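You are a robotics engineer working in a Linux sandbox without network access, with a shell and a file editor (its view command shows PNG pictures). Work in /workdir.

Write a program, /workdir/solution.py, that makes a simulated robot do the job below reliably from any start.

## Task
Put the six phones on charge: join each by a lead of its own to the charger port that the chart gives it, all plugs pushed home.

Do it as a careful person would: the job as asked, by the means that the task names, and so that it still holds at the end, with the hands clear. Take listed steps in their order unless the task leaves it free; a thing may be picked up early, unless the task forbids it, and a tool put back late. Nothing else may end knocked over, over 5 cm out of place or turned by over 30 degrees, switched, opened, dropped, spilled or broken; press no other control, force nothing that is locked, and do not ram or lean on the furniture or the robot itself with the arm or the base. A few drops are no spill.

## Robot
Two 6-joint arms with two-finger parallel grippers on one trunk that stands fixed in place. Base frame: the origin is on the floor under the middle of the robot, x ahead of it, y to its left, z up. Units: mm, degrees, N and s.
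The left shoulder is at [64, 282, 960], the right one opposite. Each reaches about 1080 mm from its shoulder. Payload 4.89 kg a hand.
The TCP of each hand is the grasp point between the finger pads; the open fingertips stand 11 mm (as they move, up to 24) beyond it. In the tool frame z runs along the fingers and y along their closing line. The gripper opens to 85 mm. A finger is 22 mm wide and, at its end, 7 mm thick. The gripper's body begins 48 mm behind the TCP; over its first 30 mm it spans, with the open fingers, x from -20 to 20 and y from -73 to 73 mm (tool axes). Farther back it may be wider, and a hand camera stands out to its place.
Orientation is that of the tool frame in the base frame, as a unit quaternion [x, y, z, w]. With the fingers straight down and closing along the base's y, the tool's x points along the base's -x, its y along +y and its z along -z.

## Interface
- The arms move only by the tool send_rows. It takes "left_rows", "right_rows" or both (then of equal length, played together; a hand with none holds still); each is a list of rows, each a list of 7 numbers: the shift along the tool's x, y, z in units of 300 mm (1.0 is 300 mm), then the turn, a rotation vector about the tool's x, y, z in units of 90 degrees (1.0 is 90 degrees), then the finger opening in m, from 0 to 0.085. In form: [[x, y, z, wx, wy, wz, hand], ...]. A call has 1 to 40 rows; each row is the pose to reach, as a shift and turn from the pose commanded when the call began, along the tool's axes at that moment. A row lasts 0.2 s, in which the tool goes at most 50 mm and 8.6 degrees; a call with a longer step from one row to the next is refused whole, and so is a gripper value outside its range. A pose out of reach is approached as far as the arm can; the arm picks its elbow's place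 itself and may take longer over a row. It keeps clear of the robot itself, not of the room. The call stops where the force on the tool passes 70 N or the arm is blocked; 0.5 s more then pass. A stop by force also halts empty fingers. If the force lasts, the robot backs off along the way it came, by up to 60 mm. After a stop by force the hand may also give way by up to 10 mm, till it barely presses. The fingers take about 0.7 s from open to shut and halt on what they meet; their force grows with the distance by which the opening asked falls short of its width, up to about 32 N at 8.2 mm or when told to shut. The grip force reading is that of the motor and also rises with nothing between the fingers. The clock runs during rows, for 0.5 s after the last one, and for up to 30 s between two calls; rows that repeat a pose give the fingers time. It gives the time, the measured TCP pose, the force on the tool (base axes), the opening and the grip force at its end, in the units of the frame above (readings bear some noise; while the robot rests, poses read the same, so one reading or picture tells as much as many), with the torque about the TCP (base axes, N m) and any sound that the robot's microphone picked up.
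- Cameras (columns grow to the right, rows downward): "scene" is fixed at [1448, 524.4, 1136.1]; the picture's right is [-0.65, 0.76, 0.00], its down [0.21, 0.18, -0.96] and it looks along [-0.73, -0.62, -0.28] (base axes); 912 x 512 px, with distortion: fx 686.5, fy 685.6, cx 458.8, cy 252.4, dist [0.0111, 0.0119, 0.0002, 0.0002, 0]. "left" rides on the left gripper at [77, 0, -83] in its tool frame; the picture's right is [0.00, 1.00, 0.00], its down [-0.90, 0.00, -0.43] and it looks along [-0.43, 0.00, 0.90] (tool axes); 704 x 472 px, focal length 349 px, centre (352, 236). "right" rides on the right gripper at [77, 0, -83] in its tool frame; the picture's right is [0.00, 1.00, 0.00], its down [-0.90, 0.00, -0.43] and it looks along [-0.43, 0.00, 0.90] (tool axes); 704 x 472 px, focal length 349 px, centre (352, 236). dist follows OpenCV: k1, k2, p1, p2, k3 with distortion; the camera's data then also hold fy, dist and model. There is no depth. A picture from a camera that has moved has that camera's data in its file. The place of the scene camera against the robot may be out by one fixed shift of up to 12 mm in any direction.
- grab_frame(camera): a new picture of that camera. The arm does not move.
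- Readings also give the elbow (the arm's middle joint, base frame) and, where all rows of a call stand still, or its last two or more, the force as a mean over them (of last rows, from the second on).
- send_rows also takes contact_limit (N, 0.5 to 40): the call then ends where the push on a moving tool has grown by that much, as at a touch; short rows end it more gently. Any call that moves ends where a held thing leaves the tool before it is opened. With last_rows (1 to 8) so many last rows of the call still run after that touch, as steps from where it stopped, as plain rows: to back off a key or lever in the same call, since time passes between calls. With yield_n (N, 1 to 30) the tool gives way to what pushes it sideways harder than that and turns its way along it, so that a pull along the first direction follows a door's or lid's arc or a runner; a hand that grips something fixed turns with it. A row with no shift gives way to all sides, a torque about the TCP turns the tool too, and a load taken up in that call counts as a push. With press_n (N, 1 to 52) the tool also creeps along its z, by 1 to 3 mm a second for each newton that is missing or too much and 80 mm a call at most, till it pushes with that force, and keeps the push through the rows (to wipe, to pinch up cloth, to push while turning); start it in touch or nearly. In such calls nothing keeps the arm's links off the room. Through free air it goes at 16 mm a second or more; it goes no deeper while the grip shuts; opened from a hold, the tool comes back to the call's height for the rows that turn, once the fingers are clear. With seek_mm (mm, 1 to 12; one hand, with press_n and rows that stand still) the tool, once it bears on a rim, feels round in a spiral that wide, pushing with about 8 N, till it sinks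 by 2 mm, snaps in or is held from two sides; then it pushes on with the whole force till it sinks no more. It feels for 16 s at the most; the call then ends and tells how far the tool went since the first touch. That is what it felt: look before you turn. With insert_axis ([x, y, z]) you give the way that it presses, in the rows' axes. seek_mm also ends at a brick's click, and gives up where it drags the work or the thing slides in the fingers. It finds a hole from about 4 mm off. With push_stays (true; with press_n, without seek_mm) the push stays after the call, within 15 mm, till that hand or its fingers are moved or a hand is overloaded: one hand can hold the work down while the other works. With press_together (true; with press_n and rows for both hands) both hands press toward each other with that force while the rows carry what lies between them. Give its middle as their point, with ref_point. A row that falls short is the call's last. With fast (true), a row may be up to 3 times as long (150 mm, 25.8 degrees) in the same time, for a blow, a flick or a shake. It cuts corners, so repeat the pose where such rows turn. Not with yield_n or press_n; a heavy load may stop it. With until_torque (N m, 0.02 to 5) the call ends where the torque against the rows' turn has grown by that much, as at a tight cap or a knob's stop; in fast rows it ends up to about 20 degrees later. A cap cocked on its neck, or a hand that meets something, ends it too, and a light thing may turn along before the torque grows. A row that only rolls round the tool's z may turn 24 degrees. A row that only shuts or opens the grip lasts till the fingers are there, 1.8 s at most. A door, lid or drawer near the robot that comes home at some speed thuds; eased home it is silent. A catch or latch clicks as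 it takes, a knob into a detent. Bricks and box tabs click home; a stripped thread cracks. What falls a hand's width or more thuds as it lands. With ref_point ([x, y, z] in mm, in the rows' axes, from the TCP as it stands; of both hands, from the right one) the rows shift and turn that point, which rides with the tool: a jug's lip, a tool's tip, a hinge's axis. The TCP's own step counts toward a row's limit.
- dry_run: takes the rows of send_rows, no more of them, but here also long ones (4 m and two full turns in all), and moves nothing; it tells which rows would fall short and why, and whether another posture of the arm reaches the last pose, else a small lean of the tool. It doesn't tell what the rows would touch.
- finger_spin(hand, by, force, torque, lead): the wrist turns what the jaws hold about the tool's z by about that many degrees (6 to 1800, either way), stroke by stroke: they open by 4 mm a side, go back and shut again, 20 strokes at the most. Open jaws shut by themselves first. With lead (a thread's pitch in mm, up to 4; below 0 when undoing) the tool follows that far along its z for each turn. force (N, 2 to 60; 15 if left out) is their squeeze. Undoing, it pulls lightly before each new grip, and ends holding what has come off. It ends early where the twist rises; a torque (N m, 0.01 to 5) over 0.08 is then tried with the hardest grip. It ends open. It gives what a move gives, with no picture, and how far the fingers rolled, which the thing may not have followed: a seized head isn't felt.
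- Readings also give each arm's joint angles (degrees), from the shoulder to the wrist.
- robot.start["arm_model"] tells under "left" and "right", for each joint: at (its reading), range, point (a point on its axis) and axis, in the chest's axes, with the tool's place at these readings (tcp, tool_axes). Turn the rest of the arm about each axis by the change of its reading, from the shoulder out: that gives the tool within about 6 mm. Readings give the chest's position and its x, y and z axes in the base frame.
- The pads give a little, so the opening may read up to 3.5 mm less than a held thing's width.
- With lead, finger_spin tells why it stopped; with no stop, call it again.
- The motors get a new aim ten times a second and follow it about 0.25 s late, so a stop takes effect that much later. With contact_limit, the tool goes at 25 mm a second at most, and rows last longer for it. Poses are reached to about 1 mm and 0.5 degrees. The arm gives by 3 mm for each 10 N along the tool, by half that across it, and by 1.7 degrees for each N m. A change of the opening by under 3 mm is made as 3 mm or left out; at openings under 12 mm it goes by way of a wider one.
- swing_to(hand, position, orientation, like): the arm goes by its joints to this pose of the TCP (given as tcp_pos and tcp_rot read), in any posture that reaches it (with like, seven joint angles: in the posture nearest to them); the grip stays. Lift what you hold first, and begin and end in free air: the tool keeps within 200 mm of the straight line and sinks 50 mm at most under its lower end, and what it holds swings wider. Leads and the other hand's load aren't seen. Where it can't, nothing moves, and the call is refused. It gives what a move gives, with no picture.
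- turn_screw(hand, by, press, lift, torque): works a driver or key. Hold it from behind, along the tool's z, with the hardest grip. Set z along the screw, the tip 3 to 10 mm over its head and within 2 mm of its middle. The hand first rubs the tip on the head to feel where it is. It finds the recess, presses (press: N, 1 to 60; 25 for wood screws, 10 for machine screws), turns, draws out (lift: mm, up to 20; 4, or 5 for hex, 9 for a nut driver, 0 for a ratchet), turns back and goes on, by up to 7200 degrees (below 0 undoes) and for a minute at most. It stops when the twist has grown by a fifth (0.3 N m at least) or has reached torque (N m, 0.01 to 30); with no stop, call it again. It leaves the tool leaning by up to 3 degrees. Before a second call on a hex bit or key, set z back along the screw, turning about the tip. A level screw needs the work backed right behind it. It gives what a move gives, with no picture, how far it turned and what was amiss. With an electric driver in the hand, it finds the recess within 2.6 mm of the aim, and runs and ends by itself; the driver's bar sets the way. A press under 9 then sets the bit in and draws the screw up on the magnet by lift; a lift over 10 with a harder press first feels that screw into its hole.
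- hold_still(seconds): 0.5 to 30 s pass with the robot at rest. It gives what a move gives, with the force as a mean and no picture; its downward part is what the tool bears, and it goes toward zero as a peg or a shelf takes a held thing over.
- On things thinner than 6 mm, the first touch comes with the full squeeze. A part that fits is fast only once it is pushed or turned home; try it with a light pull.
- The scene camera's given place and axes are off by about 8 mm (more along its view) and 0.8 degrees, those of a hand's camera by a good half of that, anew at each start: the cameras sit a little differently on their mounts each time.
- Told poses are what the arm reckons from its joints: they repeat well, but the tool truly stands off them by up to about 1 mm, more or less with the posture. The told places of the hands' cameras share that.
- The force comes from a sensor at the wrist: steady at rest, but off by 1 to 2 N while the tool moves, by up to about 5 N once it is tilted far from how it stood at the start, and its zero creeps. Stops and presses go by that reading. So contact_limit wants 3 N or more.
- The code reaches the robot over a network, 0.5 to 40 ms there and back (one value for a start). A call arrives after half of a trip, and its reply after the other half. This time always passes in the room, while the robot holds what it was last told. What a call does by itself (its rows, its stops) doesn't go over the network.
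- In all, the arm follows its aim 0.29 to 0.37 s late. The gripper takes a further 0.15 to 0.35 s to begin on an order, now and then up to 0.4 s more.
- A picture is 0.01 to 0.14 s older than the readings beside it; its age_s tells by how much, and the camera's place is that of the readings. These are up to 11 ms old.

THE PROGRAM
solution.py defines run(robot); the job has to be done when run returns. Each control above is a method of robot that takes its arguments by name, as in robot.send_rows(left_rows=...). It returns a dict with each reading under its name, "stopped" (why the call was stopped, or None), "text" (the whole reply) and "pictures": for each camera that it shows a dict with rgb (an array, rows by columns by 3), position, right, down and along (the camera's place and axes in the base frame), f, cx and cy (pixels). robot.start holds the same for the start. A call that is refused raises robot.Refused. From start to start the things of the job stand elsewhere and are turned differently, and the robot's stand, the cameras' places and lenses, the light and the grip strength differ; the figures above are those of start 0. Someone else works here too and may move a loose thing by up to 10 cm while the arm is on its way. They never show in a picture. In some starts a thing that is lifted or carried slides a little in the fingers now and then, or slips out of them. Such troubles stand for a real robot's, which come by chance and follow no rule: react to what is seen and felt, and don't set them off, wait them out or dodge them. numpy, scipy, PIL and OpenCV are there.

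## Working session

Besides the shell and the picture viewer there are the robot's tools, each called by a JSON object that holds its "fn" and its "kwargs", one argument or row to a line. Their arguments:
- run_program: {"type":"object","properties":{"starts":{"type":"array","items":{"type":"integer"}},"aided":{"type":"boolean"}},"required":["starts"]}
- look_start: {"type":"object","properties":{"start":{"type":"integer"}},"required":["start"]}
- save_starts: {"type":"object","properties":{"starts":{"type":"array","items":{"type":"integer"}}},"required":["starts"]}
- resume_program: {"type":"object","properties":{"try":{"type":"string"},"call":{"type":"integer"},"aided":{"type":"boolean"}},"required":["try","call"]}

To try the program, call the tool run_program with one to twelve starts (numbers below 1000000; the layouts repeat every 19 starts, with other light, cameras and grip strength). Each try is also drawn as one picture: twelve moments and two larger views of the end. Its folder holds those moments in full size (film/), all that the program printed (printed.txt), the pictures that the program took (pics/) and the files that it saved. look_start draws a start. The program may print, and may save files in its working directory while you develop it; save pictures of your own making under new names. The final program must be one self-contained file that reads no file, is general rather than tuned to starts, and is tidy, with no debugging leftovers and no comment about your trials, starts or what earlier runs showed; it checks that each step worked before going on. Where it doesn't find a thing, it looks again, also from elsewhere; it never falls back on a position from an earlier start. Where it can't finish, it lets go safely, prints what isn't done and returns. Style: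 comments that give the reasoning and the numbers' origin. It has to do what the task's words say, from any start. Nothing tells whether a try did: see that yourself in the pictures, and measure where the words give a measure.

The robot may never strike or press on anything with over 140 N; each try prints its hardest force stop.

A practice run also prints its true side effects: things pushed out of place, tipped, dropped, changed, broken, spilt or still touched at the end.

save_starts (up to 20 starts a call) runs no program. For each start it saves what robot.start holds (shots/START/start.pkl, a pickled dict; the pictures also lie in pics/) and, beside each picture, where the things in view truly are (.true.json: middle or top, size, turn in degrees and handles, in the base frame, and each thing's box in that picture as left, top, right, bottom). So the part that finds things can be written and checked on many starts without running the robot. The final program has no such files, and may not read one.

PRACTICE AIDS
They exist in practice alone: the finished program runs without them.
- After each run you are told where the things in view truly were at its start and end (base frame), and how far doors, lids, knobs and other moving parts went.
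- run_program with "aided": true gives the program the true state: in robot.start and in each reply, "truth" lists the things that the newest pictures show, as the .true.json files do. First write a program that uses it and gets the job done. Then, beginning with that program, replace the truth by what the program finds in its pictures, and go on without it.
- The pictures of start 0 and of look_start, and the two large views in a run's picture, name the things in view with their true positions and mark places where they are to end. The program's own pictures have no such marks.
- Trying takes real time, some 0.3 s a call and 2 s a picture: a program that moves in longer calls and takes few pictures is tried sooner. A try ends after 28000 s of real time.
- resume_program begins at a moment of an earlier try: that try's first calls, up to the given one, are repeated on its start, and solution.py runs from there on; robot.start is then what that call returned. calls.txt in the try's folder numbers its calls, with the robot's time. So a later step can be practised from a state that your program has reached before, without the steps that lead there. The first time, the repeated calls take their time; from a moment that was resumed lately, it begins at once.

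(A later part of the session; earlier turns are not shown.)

View /workdir/tmp/scenes0.jpg

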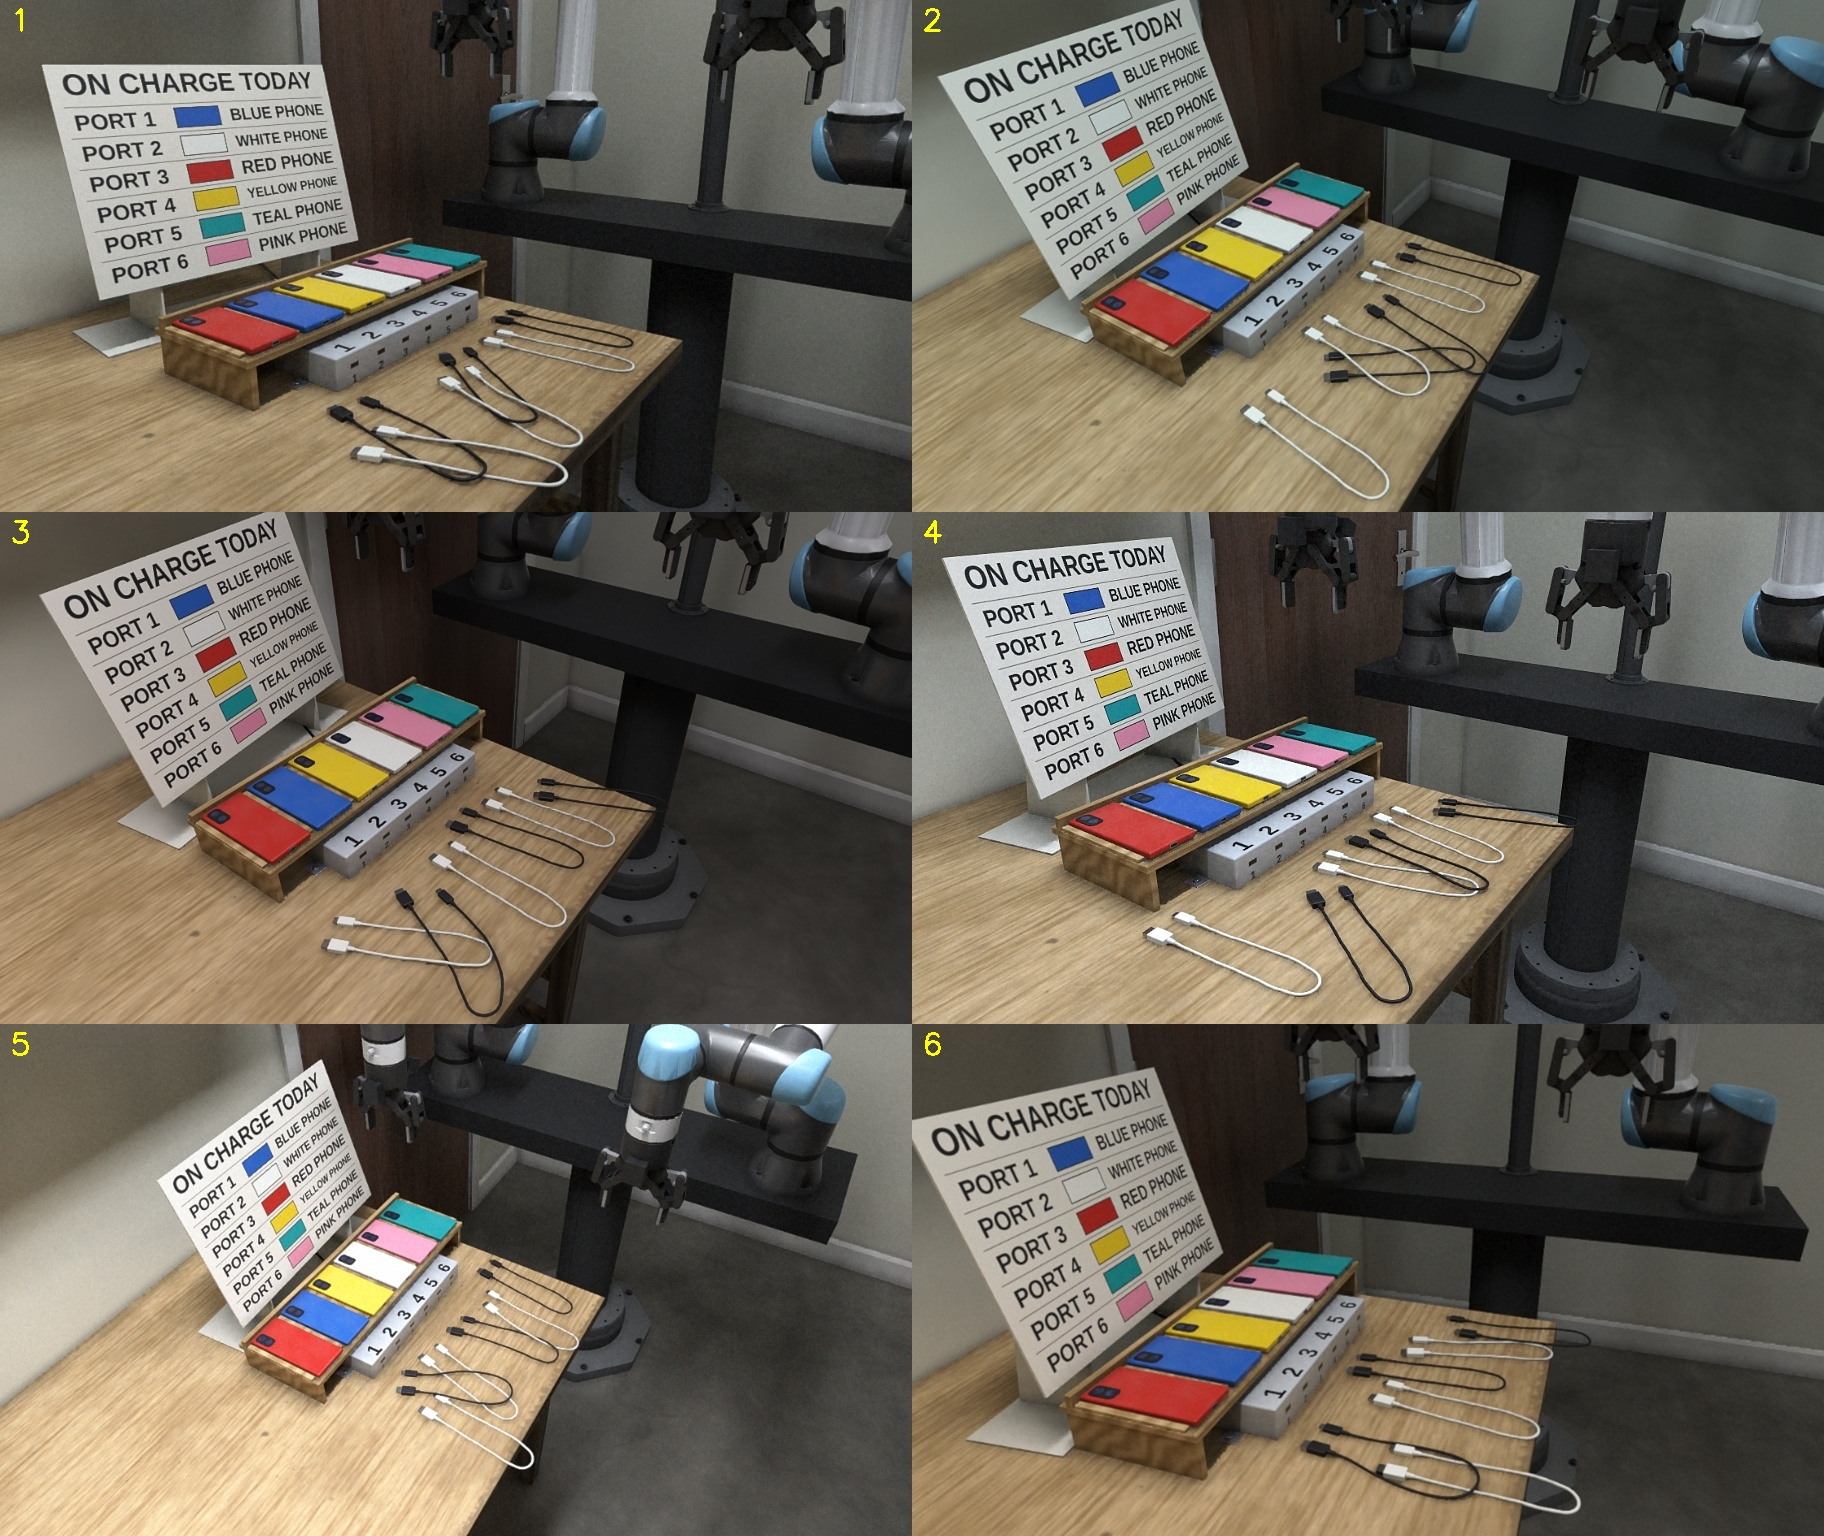

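View /workdir/tmp/scenes1.jpg

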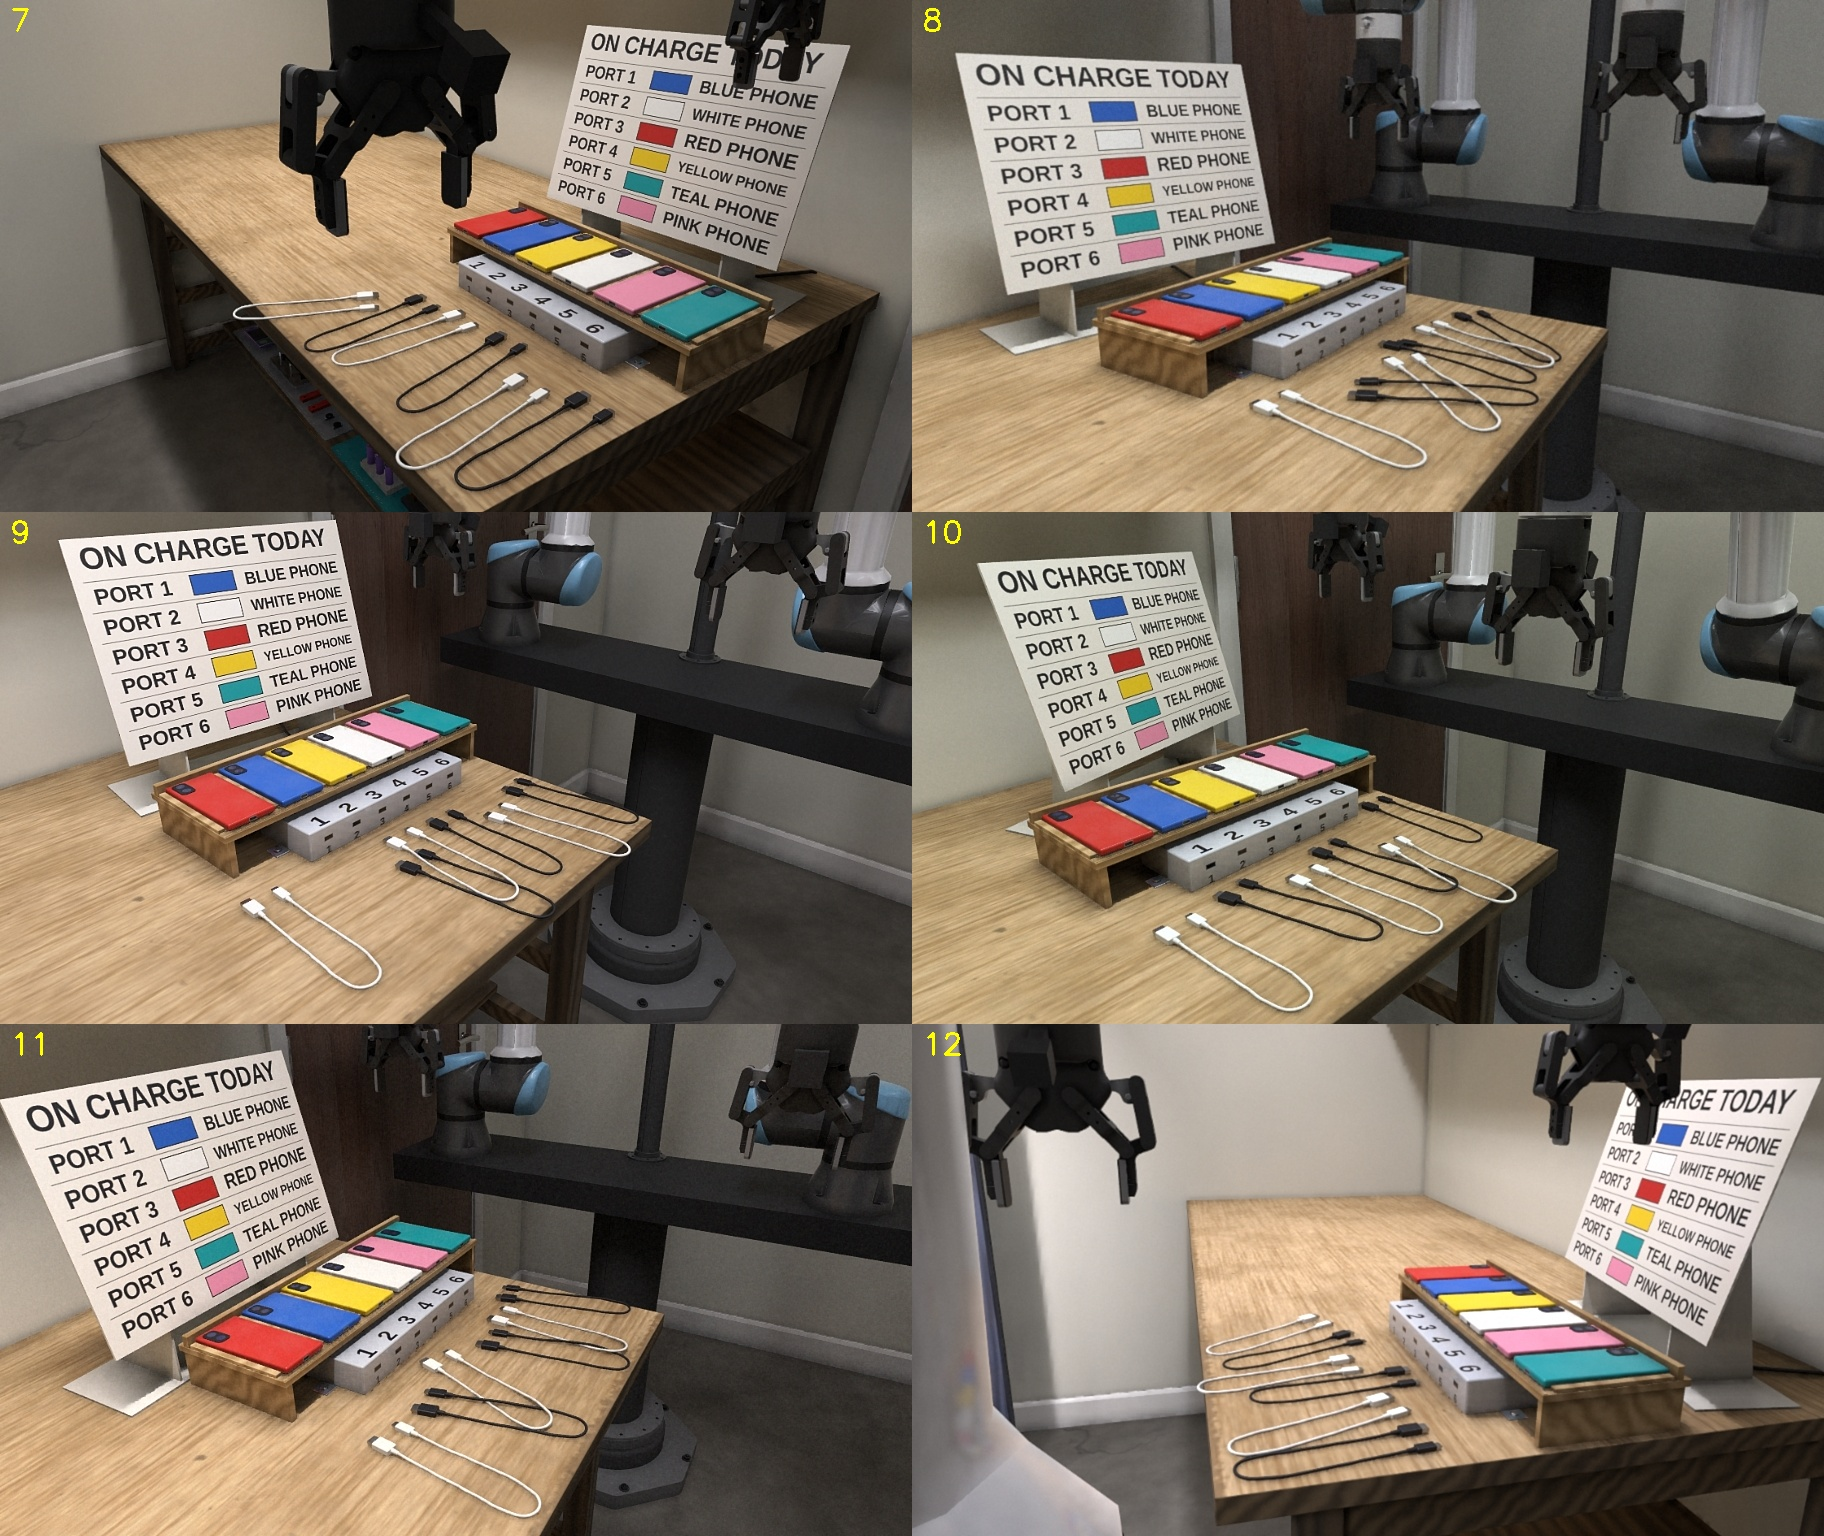

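View /workdir/tmp/scenes2.jpg

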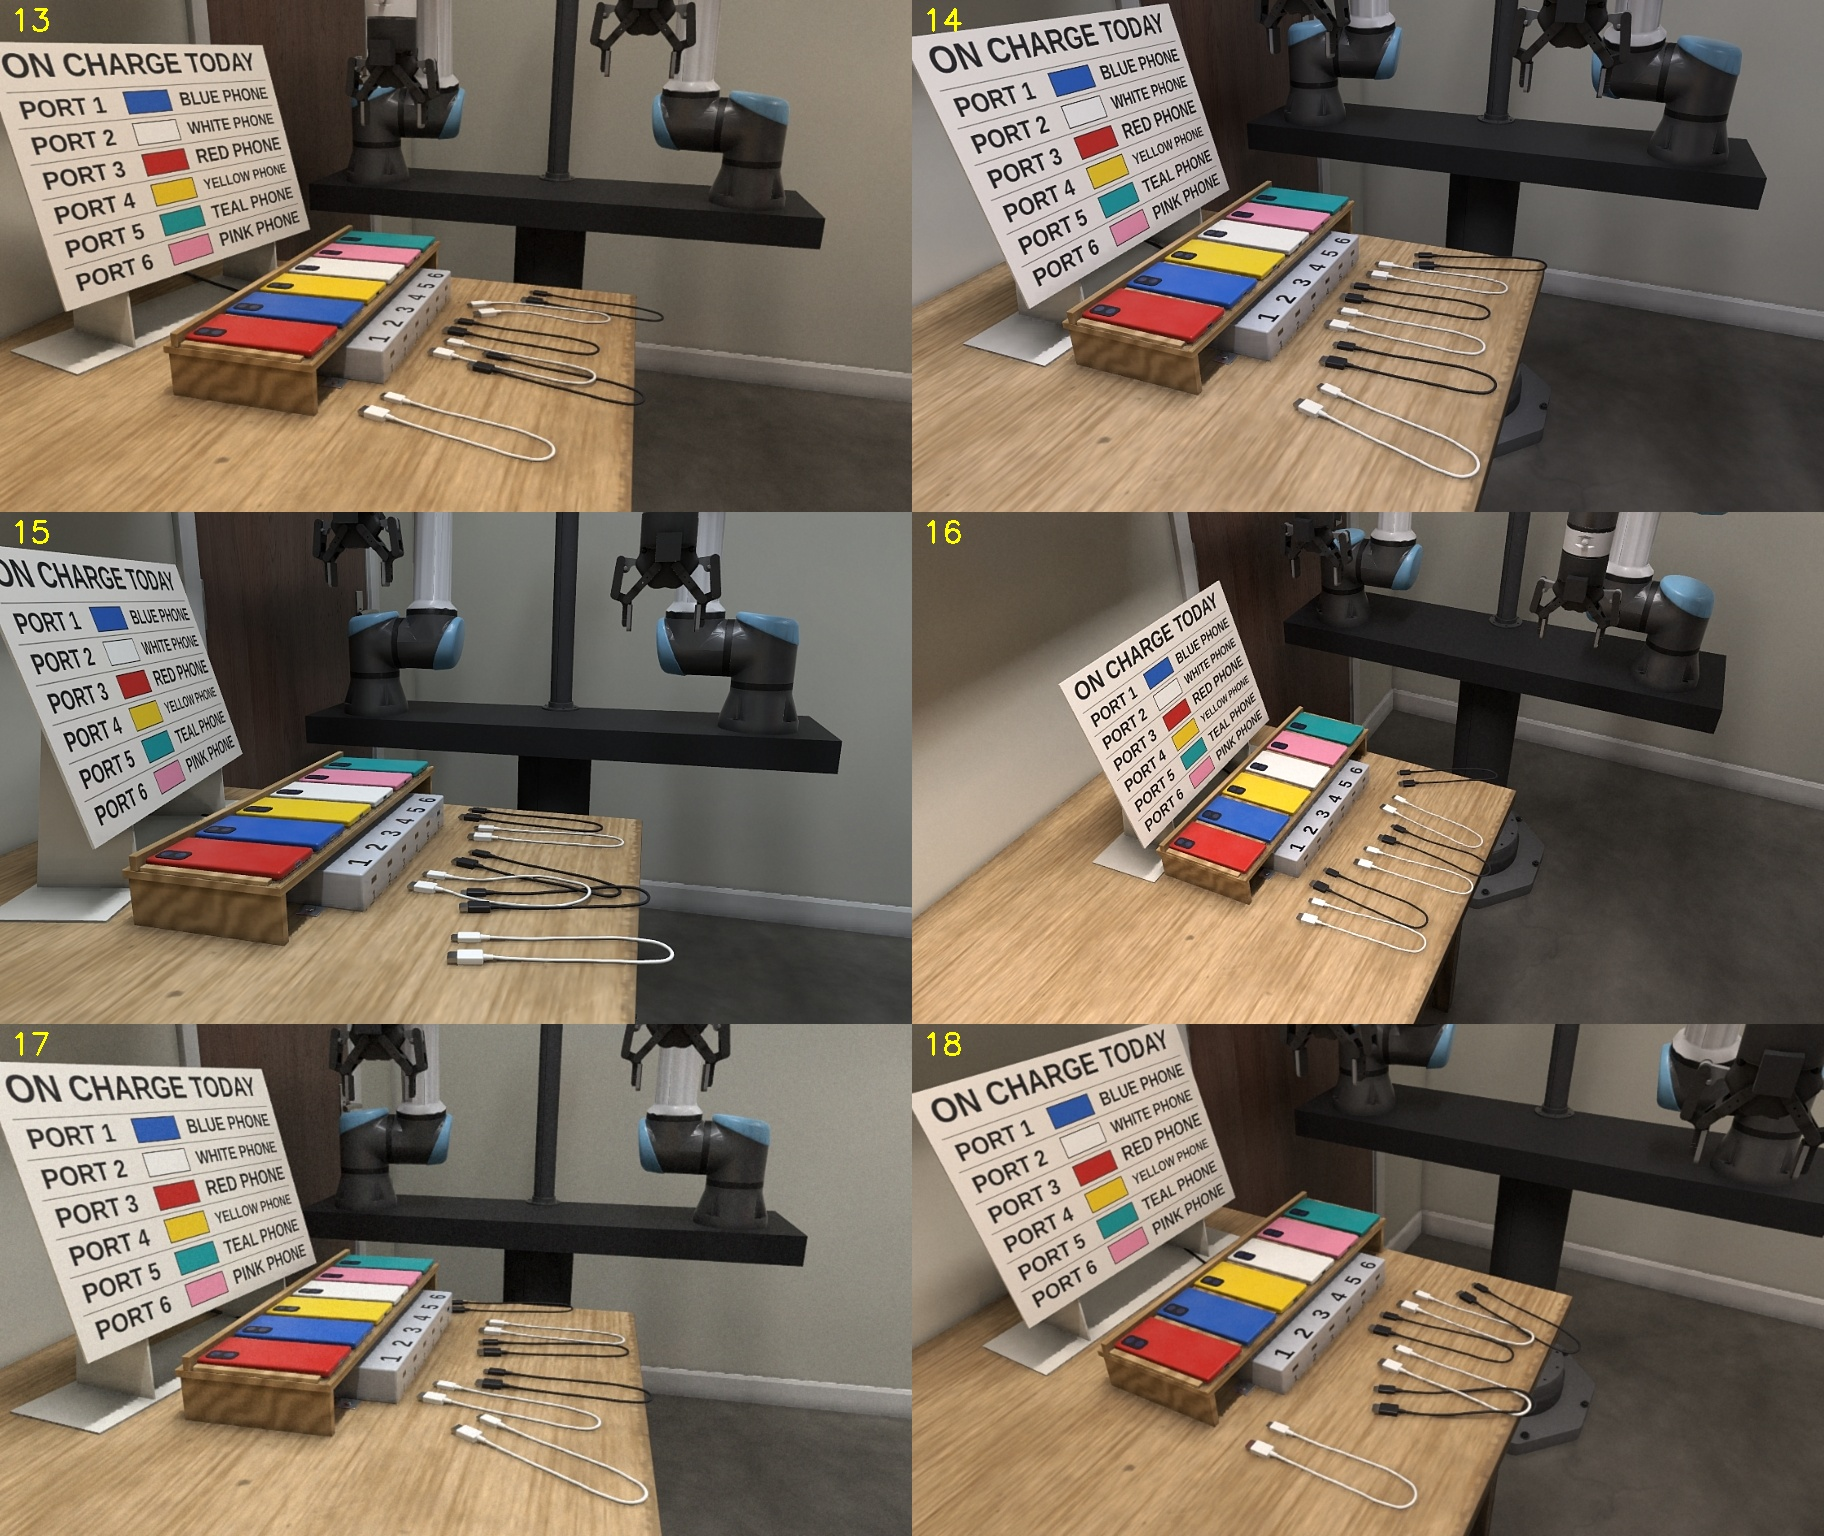

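```bash
cd /workdir && python3 -c "
import pickle,json,numpy as np
for i in range(19):
    s=pickle.load(open(f'shots/{i}/start.pkl','rb'))
    print(i,'L',s['left_tcp_pos'],s['left_tcp_rot'],'R',s['right_tcp_pos'],s['right_tcp_rot'],'chest',s['chest position'],'cam',s['pictures']['scene']['position'],s['pictures']['scene']['f'],s['pictures']['left']['f'],s['pictures']['left']['rgb'].shape, [k for k in s['pictures']['left']])
    seen={}
    for c in ['scene','left','right']:
        for t in json.load(open(f'shots/{i}/pics/000_{c}.true.json'))['things']:
            seen[(t['name'],tuple(t['centre']))]=t
    if i<6:
      for k,t in seen.items():
        if 'plug' in k[0]: print('   ',t['name'],t['centre'],t['yaw'],t['tilt'],t['foot_top_z'])
    print('   other:',set(k[0] for k in seen if 'plug' not in k[0] and 'lead' not in k[0]), 'n plugs',sum('plug' in k[0] for k in seen))
"
```

```text
0 L [654.4, 302.0, 999.9] [0.0, 1.0, 0.0, 0.0] R [666.2, -222.9, 1047.5] [0.0, 1.0, -0.001, 0.001] chest [-0.1, -0.1, 959.9] cam [1448.   524.4 1136.1] 686.5 348.8 (472, 704, 3) ['position', 'right', 'down', 'along', 'f', 'cx', 'cy', 'age_s', 'rgb']
    wide white plug [1016.0, -26.0, 744.0] -160.0 90 [740.0, 748.0]
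    small white plug [985.0, -38.0, 743.0] -156.0 90 [740.0, 747.0]
    wide black plug [933.0, -40.0, 744.0] -174.0 90 [740.0, 748.0]
    small black plug [888.0, -30.0, 743.0] 176.0 90 [740.0, 747.0]
    wide white plug [851.0, -33.0, 744.0] -174.0 90 [740.0, 748.0]
    small white plug [817.0, -38.0, 743.0] -178.0 90 [740.0, 747.0]
    wide black plug [790.0, 19.0, 745.0] 170.0 86 [739.0, 750.0]
    small black plug [754.0, 27.0, 743.0] 171.0 90 [740.0, 747.0]
    wide white plug [737.0, -45.0, 744.0] 177.0 90 [740.0, 748.0]
    small white plug [699.0, -43.0, 743.0] 177.0 90 [740.0, 747.0]
   other: set() n plugs 10
1 L [571.4, 227.1, 1078.3] [-0.001, 1.0, 0.0, 0.0] R [506.8, -238.9, 1102.2] [0.0, 1.0, 0.0, 0.0] chest [-0.1, 0.0, 960.1] cam [1462.5  413.3 1113. ] 686.5 348.8 (472, 704, 3) ['position', 'right', 'down', 'along', 'f', 'cx', 'cy', 'age_s', 'rgb']
    wide white plug [1025.0, -8.0, 744.0] -162.0 87 [740.0, 749.0]
    small white plug [982.0, -22.0, 743.0] -164.0 89 [740.0, 747.0]
    wide black plug [981.0, -89.0, 744.0] 170.0 90 [740.0, 748.0]
    small black plug [944.0, -81.0, 743.0] 179.0 90 [740.0, 747.0]
    wide white plug [854.0, -34.0, 744.0] 161.0 88 [740.0, 749.0]
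    small white plug [809.0, -30.0, 743.0] 152.0 90 [740.0, 747.0]
    wide black plug [798.0, -77.0, 744.0] 147.0 90 [740.0, 748.0]
    small black plug [761.0, -66.0, 743.0] 151.0 90 [740.0, 747.0]
    wide white plug [719.0, -60.0, 744.0] -174.0 90 [740.0, 748.0]
    small white plug [681.0, -63.0, 743.0] -174.0 90 [740.0, 747.0]
   other: set() n plugs 10
2 L [522.2, 203.4, 1046.9] [0.0, 1.0, 0.0, 0.0] R [524.0, -198.8, 1060.1] [0.0, 1.0, 0.001, 0.0] chest [-0.1, -0.0, 959.9] cam [1363.8  309.3 1354.5] 596.6 348.8 (472, 704, 3) ['position', 'right', 'down', 'along', 'f', 'cx', 'cy', 'age_s', 'rgb']
    wide white plug [1017.0, -64.0, 744.0] 173.0 90 [740.0, 748.0]
    small white plug [980.0, -60.0, 743.0] 173.0 90 [740.0, 747.0]
    wide black plug [912.0, -10.0, 744.0] -143.0 90 [740.0, 748.0]
    small black plug [882.0, -33.0, 743.0] -143.0 90 [740.0, 747.0]
    wide white plug [862.0, -85.0, 744.0] 173.0 90 [740.0, 748.0]
    small white plug [824.0, -80.0, 743.0] 173.0 90 [740.0, 747.0]
    wide black plug [772.0, -35.0, 744.0] 168.0 90 [740.0, 748.0]
    small black plug [735.0, -27.0, 743.0] 168.0 90 [740.0, 747.0]
    wide white plug [706.0, -87.0, 744.0] -177.0 90 [740.0, 748.0]
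    small white plug [668.0, -89.0, 743.0] -177.0 90 [740.0, 747.0]
   other: set() n plugs 10
3 L [527.7, 189.1, 1100.4] [0.0, 1.0, 0.0, 0.001] R [620.9, -271.9, 1059.5] [0.0, 1.0, 0.0, 0.0] chest [0.1, -0.0, 959.9] cam [1320.8  396.9 1384. ] 631.0 348.8 (472, 704, 3) ['position', 'right', 'down', 'along', 'f', 'cx', 'cy', 'age_s', 'rgb']
    wide white plug [1035.0, -13.0, 744.0] -155.0 90 [740.0, 748.0]
    small white plug [1001.0, -32.0, 743.0] -153.0 90 [740.0, 747.0]
    wide black plug [927.0, 4.0, 744.0] 158.0 87 [740.0, 749.0]
    small black plug [891.0, 45.0, 743.0] 167.0 90 [740.0, 747.0]
    wide white plug [845.0, 1.0, 744.0] 178.0 90 [740.0, 748.0]
    small white plug [807.0, 3.0, 743.0] 178.0 90 [740.0, 747.0]
    wide black plug [773.0, -23.0, 744.0] -171.0 90 [740.0, 748.0]
    small black plug [736.0, -28.0, 743.0] -171.0 90 [740.0, 747.0]
    wide white plug [700.0, -8.0, 744.0] -174.0 90 [740.0, 748.0]
    small white plug [662.0, -12.0, 743.0] -174.0 90 [740.0, 747.0]
   other: set() n plugs 10
4 L [550.5, 105.8, 1002.2] [0.0, 1.0, 0.0, 0.0] R [634.6, -295.7, 1031.5] [0.0, 1.0, -0.001, 0.0] chest [-0.2, -0.1, 960.0] cam [1436.5  354.6 1192. ] 686.5 348.8 (472, 704, 3) ['position', 'right', 'down', 'along', 'f', 'cx', 'cy', 'age_s', 'rgb']
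    wide white plug [1059.0, -183.0, 744.0] -176.0 90 [740.0, 748.0]
    small white plug [1021.0, -185.0, 743.0] -176.0 90 [740.0, 747.0]
    wide black plug [909.0, -88.0, 744.0] 147.0 90 [740.0, 748.0]
    small black plug [877.0, -67.0, 743.0] 147.0 90 [740.0, 747.0]
    wide white plug [847.0, -119.0, 744.0] -171.0 90 [740.0, 748.0]
    small white plug [814.0, -132.0, 743.0] -172.0 90 [740.0, 747.0]
    wide black plug [767.0, -127.0, 744.0] 178.0 90 [740.0, 748.0]
    small black plug [732.0, -118.0, 743.0] 169.0 90 [740.0, 747.0]
    wide white plug [690.0, -138.0, 744.0] 172.0 90 [740.0, 748.0]
    small white plug [653.0, -132.0, 743.0] 172.0 90 [740.0, 747.0]
   other: set() n plugs 10
5 L [597.2, 224.8, 1009.1] [0.0, 1.0, 0.0, 0.0] R [584.1, -263.9, 996.8] [0.0, 1.0, 0.0, 0.0] chest [0.2, -0.2, 960.0] cam [1506.9  419.3 1730.8] 686.5 348.8 (472, 704, 3) ['position', 'right', 'down', 'along', 'f', 'cx', 'cy', 'age_s', 'rgb']
    wide white plug [958.0, 41.0, 744.0] 176.0 90 [740.0, 748.0]
    small white plug [920.0, 44.0, 743.0] 176.0 90 [740.0, 747.0]
    wide black plug [937.0, -16.0, 744.0] -156.0 90 [740.0, 748.0]
    small black plug [903.0, -31.0, 743.0] -156.0 90 [740.0, 747.0]
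    wide white plug [863.0, -20.0, 744.0] 167.0 90 [740.0, 748.0]
    small white plug [826.0, -12.0, 743.0] 167.0 90 [740.0, 747.0]
    wide black plug [777.0, -10.0, 744.0] -167.0 90 [740.0, 748.0]
    small black plug [739.0, -4.0, 743.0] -168.0 90 [740.0, 747.0]
    wide white plug [691.0, 19.0, 744.0] 164.0 90 [740.0, 748.0]
    small white plug [657.0, 6.0, 743.0] 172.0 90 [740.0, 747.0]
   other: set() n plugs 10
6 L [590.9, 180.4, 1064.4] [-0.001, 1.0, 0.0, 0.0] R [513.9, -223.8, 1093.7] [0.0, 1.0, 0.0, 0.002] chest [-0.1, 0.1, 960.1] cam [1487.5  186.6 1228.2] 655.9 348.8 (472, 704, 3) ['position', 'right', 'down', 'along', 'f', 'cx', 'cy', 'age_s', 'rgb']
   other: set() n plugs 10
7 L [547.4, 262.1, 1057.0] [0.0, 1.0, 0.0, 0.0] R [602.4, -260.1, 1090.4] [0.002, 1.0, 0.0, -0.001] chest [-0.1, 0.1, 959.9] cam [ 190.1  477.4 1207.6] 672.1 348.8 (472, 704, 3) ['position', 'right', 'down', 'along', 'f', 'cx', 'cy', 'age_s', 'rgb']
   other: set() n plugs 10
8 L [555.0, 219.3, 1017.1] [0.0, 1.0, 0.0, -0.001] R [521.6, -205.3, 1000.4] [0.0, 1.0, 0.0, 0.0] chest [-0.1, -0.1, 960.1] cam [1529.9  395.2 1078.3] 686.5 348.8 (472, 704, 3) ['position', 'right', 'down', 'along', 'f', 'cx', 'cy', 'age_s', 'rgb']
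   other: set() n plugs 10
9 L [597.1, 302.0, 1058.7] [0.0, 1.0, 0.0, 0.0] R [496.6, -261.2, 1007.4] [0.0, 1.0, 0.0, 0.0] chest [0.1, -0.1, 960.1] cam [1362.4  518.3 1229.4] 672.7 348.8 (472, 704, 3) ['position', 'right', 'down', 'along', 'f', 'cx', 'cy', 'age_s', 'rgb']
   other: set() n plugs 10
10 L [641.5, 197.3, 1012.1] [0.0, 1.0, 0.0, 0.0] R [514.7, -223.1, 1051.9] [0.001, 1.0, 0.0, 0.0] chest [0.0, 0.2, 960.3] cam [1321.8  534.9 1163.1] 662.9 348.8 (472, 704, 3) ['position', 'right', 'down', 'along', 'f', 'cx', 'cy', 'age_s', 'rgb']
   other: set() n plugs 10
11 L [637.9, 331.6, 1030.3] [0.0, 1.0, -0.001, 0.001] R [533.8, -271.7, 1039.5] [0.0, 1.0, 0.0, 0.0] chest [0.1, 0.1, 960.0] cam [1502.   357.1 1254.1] 680.9 348.8 (472, 704, 3) ['position', 'right', 'down', 'along', 'f', 'cx', 'cy', 'age_s', 'rgb']
   other: set() n plugs 10
12 L [609.2, 307.6, 1007.5] [0.0, 1.0, 0.0, 0.0] R [607.4, -191.0, 1053.7] [-0.001, 1.0, 0.0, -0.001] chest [-0.1, 0.1, 959.9] cam [1.1000e+00 2.1280e+02 1.1052e+03] 686.5 348.8 (472, 704, 3) ['position', 'right', 'down', 'along', 'f', 'cx', 'cy', 'age_s', 'rgb']
   other: set() n plugs 10
13 L [532.4, 175.4, 1084.8] [0.0, 1.0, 0.0, 0.0] R [576.2, -193.7, 1002.4] [0.0, 1.0, 0.0, 0.0] chest [-0.1, 0.2, 960.0] cam [1619.1  175.  1127.1] 686.5 348.8 (472, 704, 3) ['position', 'right', 'down', 'along', 'f', 'cx', 'cy', 'age_s', 'rgb']
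   other: set() n plugs 10
14 L [624.0, 198.0, 1031.6] [0.001, 1.0, 0.0, -0.001] R [584.5, -192.8, 1051.6] [-0.001, 1.0, 0.0, -0.001] chest [-0.1, -0.1, 959.8] cam [1529.1  253.4 1218.4] 659.3 348.8 (472, 704, 3) ['position', 'right', 'down', 'along', 'f', 'cx', 'cy', 'age_s', 'rgb']
   other: set() n plugs 10
15 L [519.2, 211.8, 1025.6] [0.0, 1.0, 0.0, 0.0] R [494.5, -264.6, 1091.1] [0.0, 1.0, 0.0, 0.0] chest [0.2, -0.1, 960.0] cam [1547.8  190.6 1070.2] 679.2 348.8 (472, 704, 3) ['position', 'right', 'down', 'along', 'f', 'cx', 'cy', 'age_s', 'rgb']
   other: set() n plugs 10
16 L [505.8, 241.6, 1068.4] [0.001, 1.0, -0.001, 0.001] R [496.9, -260.8, 1093.3] [-0.001, 1.0, 0.0, 0.001] chest [0.1, -0.1, 960.0] cam [1663.8  377.1 1616.2] 686.5 348.8 (472, 704, 3) ['position', 'right', 'down', 'along', 'f', 'cx', 'cy', 'age_s', 'rgb']
   other: set() n plugs 10
17 L [557.8, 225.0, 1096.6] [0.0, 1.0, 0.0, 0.0] R [604.9, -202.6, 1077.1] [0.0, 1.0, 0.0, 0.0] chest [-0.0, 0.1, 959.9] cam [1614.8  134.3 1103.1] 679.3 348.8 (472, 704, 3) ['position', 'right', 'down', 'along', 'f', 'cx', 'cy', 'age_s', 'rgb']
   other: set() n plugs 10
18 L [696.9, 367.6, 1060.5] [0.0, 1.0, 0.0, 0.0] R [621.0, -183.4, 1060.0] [-0.001, 1.0, 0.0, 0.001] chest [-0.0, 0.1, 960.1] cam [1475.5  321.8 1371.3] 686.5 348.8 (472, 704, 3) ['position', 'right', 'down', 'along', 'f', 'cx', 'cy', 'age_s', 'rgb']
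   other: set() n plugs 10
```

```bash
mkdir -p /workdir/dev && cd /workdir && cat > dev/base.py <<'EOF'
import numpy as np, cv2, time
from scipy.spatial.transform import Rotation as Rot

def frame(yaw, pitch=0.0, roll=0.0):
    """tool x along heading yaw (deg), z down; pitch about tool y, roll about heading."""
    c, s = np.cos(np.radians(yaw)), np.sin(np.radians(yaw))
    R = np.array([[c, s, 0], [s, -c, 0], [0, 0, -1.0]])
    return R @ Rot.from_euler('x', roll, degrees=True).as_matrix() @ Rot.from_euler('y', pitch, degrees=True).as_matrix()

class Arm:
    def __init__(self, robot, name):
        self.robot, self.name = robot, name
        self.take(robot.start)
        self.cp, self.cR = self.p.copy(), self.R.copy()
        self.gap = 0.085
    def take(self, r):
        self.r = r
        self.p = np.array(r[self.name + '_tcp_pos'], float)
        self.R = Rot.from_quat(r[self.name + '_tcp_rot']).as_matrix()
    def rows(self, p, R, step=40, turn=8):
        dp = self.cR.T @ (np.array(p) - self.cp)
        dr = Rot.from_matrix(self.cR.T @ R).as_rotvec(degrees=True)
        n = int(max(1, np.ceil(np.linalg.norm(dp) / step), np.ceil(np.linalg.norm(dr) / turn)))
        return [list(dp * k / n / 300) + list(dr * k / n / 90) + [self.gap] for k in range(1, n + 1)]
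    def go(self, p, R=None, gap=None, step=40, hold=0, **kw):
        R = self.cR if R is None else R
        if gap is not None: self.gap = gap / 1000
        rows = self.rows(p, R, step)
        rows += [rows[-1]] * hold
        t = time.time()
        r = self.robot.send_rows(**{self.name + '_rows': rows}, **kw)
        self.take(r)
        self.cp, self.cR = np.array(p, float), R
        if r['stopped']:
            self.cp, self.cR = self.p.copy(), self.R.copy()
        print(self.name, 'go', np.round(p, 1), '->', self.p, 'F', r[self.name + '_force'], 'gap', r[self.name + '_finger_gap'], r['stopped'], list(r.get('pictures', {})), 'clock', r['clock'], 'real %.1f' % (time.time() - t))
        return r
    def look(self):
        t = time.time()
        r = self.robot.grab_frame(camera=self.name)
        print('look real %.1f' % (time.time() - t))
        return r
EOF
cat > dev/e1.py <<'EOF'
def run(robot):
    import os, sys
    print(os.getcwd(), os.listdir('.'), os.path.exists('/workdir/dev'), sys.version)
    print([m for m in dir(robot) if not m.startswith('_')])
    L, Rr = Arm(robot, 'left'), Arm(robot, 'right')
    r = Rr.go([750, -150, 1020], frame(90))
    print(r['text'])
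    print({k: v for k, v in r.items() if k not in ('text', 'pictures')})
    r = Rr.look(); print(r['text']); print(r.get('truth'))
    Rr.go([750, -100, 900], frame(90)); r = Rr.look(); print(r.get('truth'))
    Rr.go([720, -70, 850], frame(90, -25)); r = Rr.look(); print(r.get('truth'))
    Rr.go([720, -60, 800], frame(90, -30)); r = Rr.look()
    Rr.go([820, -60, 800], frame(90, -30)); r = Rr.look()
    Rr.go([820, -100, 860], frame(90, -20)); r = Rr.look()
    Rr.go([820, -200, 900], frame(90, 10)); r = Rr.look(); print(r.get('truth'))
    Rr.go([820, -100, 900], frame(90, 0))
    Rr.go([737, -60, 790], frame(90, 0)); r = Rr.look()
    Rr.go([737, -60, 830], frame(90, 0), gap=25, hold=4); r = Rr.look()
    Rr.go([718, -45, 830], frame(-90+360-100, 0))
    Rr.go([718, -45, 830], frame(-90+360-5, 0))
    Rr.go([718, -20, 790], frame(-90, -15), gap=85, hold=3); r = Rr.look()
    print(robot.dry_run(right_rows=[[0, -1, 0, 0, 0, 0, 0.085]])['text'])
    print(robot.dry_run(right_rows=[[0, -1, 0, 0, 0, 0, 0.085]]))
EOF
cat dev/base.py dev/e1.py > solution.py
```

```text
(no output)
```

{"fn": "run_program", "kwargs": {
  "starts": [0],
  "aided": true
}}

```text
start 0: the program ran to its end; ended at 24 s after 25 calls; force stops 0; side effects: none; picture: runs/002_start0/film.png
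truly, at the start (base frame, mm): white charging lead middle [959.0, 71.0, 743.0]; wide white plug middle [1016.0, -26.0, 744.0], turned -160.0 degrees; small white plug middle [985.0, -38.0, 743.0], turned -156.0 degrees; black charging lead middle [918.0, 75.0, 743.0]; wide black plug middle [933.0, -40.0, 744.0], turned -174.0 degrees; small black plug middle [888.0, -30.0, 743.0], turned 176.0 degrees; white charging lead middle [819.0, 74.0, 743.0]; wide white plug middle [851.0, -33.0, 744.0], turned -174.0 degrees; small white plug middle [817.0, -38.0, 743.0], turned -178.0 degrees; black charging lead middle [786.0, 133.0, 743.0]; wide black plug middle [790.0, 19.0, 745.0], turned 170.0 degrees; small black plug middle [754.0, 27.0, 743.0], turned 171.0 degrees; white charging lead middle [724.0, 67.0, 742.0]; wide white plug middle [737.0, -45.0, 744.0], turned 177.0 degrees; small white plug middle [699.0, -43.0, 743.0], turned 177.0 degrees; black charging lead middle [669.0, 177.0, 741.0]
truly, at the end (base frame, mm): white charging lead middle [959.0, 71.0, 743.0]; wide white plug middle [1016.0, -26.0, 744.0], turned -160.0 degrees; small white plug middle [985.0, -38.0, 743.0], turned -156.0 degrees; black charging lead middle [918.0, 75.0, 743.0]; wide black plug middle [933.0, -40.0, 744.0], turned -174.0 degrees; small black plug middle [888.0, -30.0, 743.0], turned 176.0 degrees; white charging lead middle [819.0, 74.0, 743.0]; wide white plug middle [851.0, -33.0, 744.0], turned -174.0 degrees; small white plug middle [817.0, -38.0, 743.0], turned -178.0 degrees; black charging lead middle [786.0, 133.0, 743.0]; wide black plug middle [790.0, 19.0, 745.0], turned 170.0 degrees; small black plug middle [754.0, 27.0, 743.0], turned 171.0 degrees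; white charging lead middle [724.0, 67.0, 742.0]; wide white plug middle [737.0, -45.0, 744.0], turned 177.0 degrees; small white plug middle [699.0, -43.0, 743.0], turned 177.0 degrees; black charging lead middle [669.0, 177.0, 741.0]
0, 742.0], [922.0, 138.0, 743.0], [976.0, -18.0, 743.0], [1009.0, -4.0, 744.0]], 'top_z': 745.0}, {'name': 'wide white plug', 'centre': [1016.0, -26.0, 744.0], 'size': [16.0, 8.0, 33.0], 'yaw': -160.0, 'tilt': 90, 'foot_top_z': [740.0, 748.0]}, {'name': 'small white plug', 'centre': [985.0, -38.0, 743.0], 'size': [12.0, 7.0, 28.0], 'yaw': -156.0, 'tilt': 90, 'foot_top_z': [740.0, 747.0]}, {'name': 'black charging lead', 'centre': [918.0, 75.0, 743.0], 'corners': [[918.0, 148.0, 744.0], [889.0, -8.0, 743.0], [931.0, -17.0, 744.0], [947.0, 147.0, 745.0]], 'top_z': 745.0}, {'name': 'wide black plug', 'centre': [933.0, -40.0, 744.0], 'size': [16.0, 8.0, 33.0], 'yaw': -174.0, 'tilt': 90, 'foot_top_z': [740.0, 748.0]}, {'name': 'small black plug', 'centre': [888.0, -30.0, 743.0], 'size': [12.0, 7.0, 28.0], 'yaw': 176.0, 'tilt': 90, 'foot_top_z': [740.0, 747.0]}, {'name': 'white charging lead', 'centre': [819.0, 74.0, 743.0], 'corners': [[820.0, 150.0, 746.0], [791.0, 144.0, 743.0], [816.0, -17.0, 743.0], [848.0, -9.0, 744.0]], 'top_z': 746.0}, {'name': 'wide white plug', 'centre': [851.0, -33.0, 744.0], 'size': [16.0, 8.0, 33.0], 'yaw': -174.0, 'tilt': 90, 'foot_top_z': [740.0, 748.0]}, {'name': 'small white plug', 'centre': [817.0, -38.0, 743.0], 'size': [12.0, 7.0, 28.0], 'yaw': -178.0, 'tilt': 90, 'foot_top_z': [740.0, 747.0]}, {'name': 'black charging lead', 'centre': [786.0, 133.0, 743.0], 'corners': [[781.0, 209.0, 743.0], [757.0, 48.0, 743.0], [794.0, 42.0, 746.0], [807.0, 207.0, 742.0]], 'top_z': 746.0}, {'name': 'wide black plug', 'centre':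 [790.0, 19.0, 745.0], 'size': [16.0, 8.0, 33.0], 'yaw': 170.0, 'tilt': 86, 'foot_top_z': [739.0, 750.0]}, {'name': 'small black plug', 'centre': [754.0, 27.0, 743.0], 'size': [12.0, 7.0, 28.0], 'yaw': 171.0, 'tilt': 90, 'foot_top_z': [740.0, 747.0]}, {'name': 'white charging lead', 'centre': [724.0, 67.0, 742.0], 'corners': [[717.0, 144.0, 742.0], [700.0, -22.0, 743.0], [738.0, -21.0, 744.0], [744.0, 141.0, 742.0]], 'top_z': 744.0}, {'name': 'wide white plug', 'centre': [737.0, -45.0, 744.0], 'size': [16.0, 8.0, 33.0], 'yaw': 177.0, 'tilt': 90, 'foot_top_z': [740.0, 748.0]}, {'name': 'small white plug', 'centre': [699.0, -43.0, 743.0], 'size': [12.0, 7.0, 28.0], 'yaw': 177.0, 'tilt': 90, 'foot_top_z': [740.0, 747.0]}, {'name': 'black charging lead', 'centre': [669.0, 177.0, 741.0], 'corners': [[666.0, 254.0, 738.0], [643.0, 89.0, 743.0], [681.0, 88.0, 744.0], [692.0, 250.0, 739.0]], 'top_z': 744.0}], 'pictures': {}}
```

```bash
cd /workdir && ls -R runs/002_start0 | head -80 && cut -c1-700 runs/002_start0/printed.txt | grep -v "^\[{" | head -70; cat runs/002_start0/calls.txt | cut -c1-200 | head
```

```text
runs/002_start0:
calls.txt
film
film.png
pics
printed.txt
solution.py

runs/002_start0/film:
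00_0s.png
01_0s.png
02_6s.png
03_6s.png
04_6s.png
05_12s.png
06_12s.png
07_19s.png
08_19s.png
09_19s.png
10_24s.png
11_24s.png

runs/002_start0/pics:
000_left.json
000_left.png
000_right.json
000_right.png
000_scene.json
000_scene.png
002_right.json
002_right.png
004_right.json
004_right.png
007_right.json
007_right.png
009_right.json
009_right.png
011_right.json
011_right.png
013_right.json
013_right.png
016_right.json
016_right.png
019_right.json
019_right.png
021_right.json
021_right.png
026_right.json
026_right.png
/workdir/runs/002_start0 ['.link', 'solution.py', 'printed.txt', 'pics'] True 3.13.15 (main, Aug  5 2026, 12:25:43) [GCC 15.3.0]
['Refused', 'start']
right go [ 750 -150 1020] -> [ 749.7 -149.3 1019.8] F [0.1, -0.7, 0.2] gap 85.1 None [] clock 3.2 real 1.6
clock: 3.2
left_tcp_pos: [654.4, 302.0, 999.9]
left_tcp_rot: [0.0, 1.0, 0.0, 0.0]
left_force: [0.5, 0.3, 0.1]
left_ft_torque: [-0.02, 0.07, -0.01]
left_finger_gap: 85.1
left_grasp_force: 0.0
left_joint angles: [-1.5, 16.4, 0.0, 92.3, 108.7, 90.0, -1.6]
left_elbow: [180.0, 416.0, 1367.9]
right_tcp_pos: [749.7, -149.3, 1019.8]
right_tcp_rot: [0.707, 0.708, -0.002, -0.001]
right_force: [0.1, -0.7, 0.2]
right_ft_torque: [0.09, 0.03, 0.0]
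right_finger_gap: 85.1
right_grasp_force: 0.1
right_joint angles: [11.0, 34.5, 0.0, 62.5, 96.7, 90.0, 100.9]
right_elbow: [295.1, -367.0, 1310.0]
right joints allow a turn about the tool's z of: [70.0, -270.0]
chest position: [-0.1, -0.1, 959.9]
chest axes: [[1.0, 0.0, 0.0], [0.0, 1.0, 0.0], [0.0, 0.0, 1.0]]
{'stopped': None, 'clock': 3.2, 'left_tcp_pos': [654.4, 302.0, 999.9], 'left_tcp_rot': [0.0, 1.0, 0.0, 0.0], 'left_force': [0.5, 0.3, 0.1], 'left_ft_torque': [-0.02, 0.07, -0.01], 'left_finger_gap': 85.1, 'left_grasp_force': 0.0, 'left_joint angles': [-1.5, 16.4, 0.0, 92.3, 108.7, 90.0, -1.6], 'left_elbow': [180.0, 416.0, 1367.9], 'right_tcp_pos': [749.7, -149.3, 1019.8], 'right_tcp_rot': [0.707, 0.708, -0.002, -0.001], 'right_force': [0.1, -0.7, 0.2], 'right_ft_torque': [0.09, 0.03, 0.0], 'right_finger_gap': 85.1, 'right_grasp_force': 0.1, 'right_joint angles': [11.0, 34.5, 0.0, 62.5, 96.7, 90.0, 100.9], 'right_elbow': [295.1, -367.0, 1310.0], "right joints allow a turn about the tool's z o
look real 0.7
taken
right go [ 750 -100  900] -> [749.4 -99.2 900.3] F [0.0, -0.1, 0.3] gap 85.1 None [] clock 4.7 real 1.1
look real 0.6
right go [720 -70 850] -> [719.6 -69.8 850.7] F [-0.8, 0.2, 0.7] gap 85.1 None [] clock 6.2 real 0.7
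look real 0.9
right go [720 -60 800] -> [719.7 -59.8 800.7] F [-0.7, 0.6, 1.1] gap 85.1 None [] clock 7.4 real 0.7
look real 0.5
right go [820 -60 800] -> [819.6 -60.  799.6] F [-0.9, 0.0, 0.6] gap 85.1 None [] clock 8.8 real 0.8
look real 0.6
right go [ 820 -100  860] -> [ 819.  -100.   860.3] F [-0.9, -0.1, 0.8] gap 85.1 None [] clock 10.1 real 0.8
look real 0.6
right go [ 820 -200  900] -> [ 819.7 -199.2  900.7] F [-0.4, 0.0, -0.6] gap 85.1 None [] clock 11.8 real 0.8
look real 0.9
right go [ 820 -100  900] -> [819.7 -99.9 899.7] F [0.5, -0.5, -0.1] gap 85.1 None [] clock 13.1 real 0.6
right go [737 -60 790] -> [735.8 -60.1 790.1] F [-0.1, 0.3, 0.2] gap 85.1 None [] clock 14.6 real 0.8
look real 0.6
right go [737 -60 830] -> [736.5 -59.6 830.1] F [0.3, -0.2, -0.4] gap 25.3 None [] clock 16.4 real 0.7
look real 0.5
right go [718 -45 830] -> [717.7 -44.7 829.9] F [0.5, -0.4, -0.2] gap 25.3 None [] clock 19.3 real 1.3
right go [718 -45 830] -> [717.7 -44.8 829.8] F [0.0, -0.6, 0.4] gap 25.3 None [] clock 22.4 real 1.7
right go [718 -20 790] -> [717.5 -19.6 790.2] F [0.0, -0.2, -1.0] gap 84.7 None [] clock 24.1 real 0.6
look real 0.8
right hand would fall short: row 1 (row 1: joint 3 at its end (1 is at the shoulder); short by 96.0 mm and 0.0 degrees; no clear posture reaches the last pose from here)
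{'stopped': None, 'text': 'right hand would fall short: row 1 (row 1: joint 3 at its end (1 is at the shoulder); short by 96.0 mm and 0.0 degrees; no clear posture reaches the last pose from here)', 'right hand would fall short': 'row 1 (row 1: joint 3 at its end (1 is at the shoulder); short by 96.0 mm and 0.0 degrees; no clear posture reaches the last pose from here)', 'truth': [{'name': 'white charging lead', 'centre': [959.0, 71.0, 743.0], 'corners': [[947.0, 146.0, 742.0], [922.0, 138.0, 743.0], [976.0, -18.0, 743.0], [1009.0, -4.0, 744.0]], 'top_z': 745.0}, {'name': 'wide white plug', 'centre': [1016.0, -26.0, 744.0], 'size': [16.0, 8.0, 33.0], 'yaw': -160.0, 'tilt': 90, 'foot_top_z': 
1 3.2 s send_rows
2 3.2 s grab_frame
3 4.7 s send_rows
4 4.7 s grab_frame
5 6.2 s send_rows
6 6.3 s grab_frame
7 7.4 s send_rows
8 7.4 s grab_frame
9 8.8 s send_rows
10 8.8 s grab_frame
```

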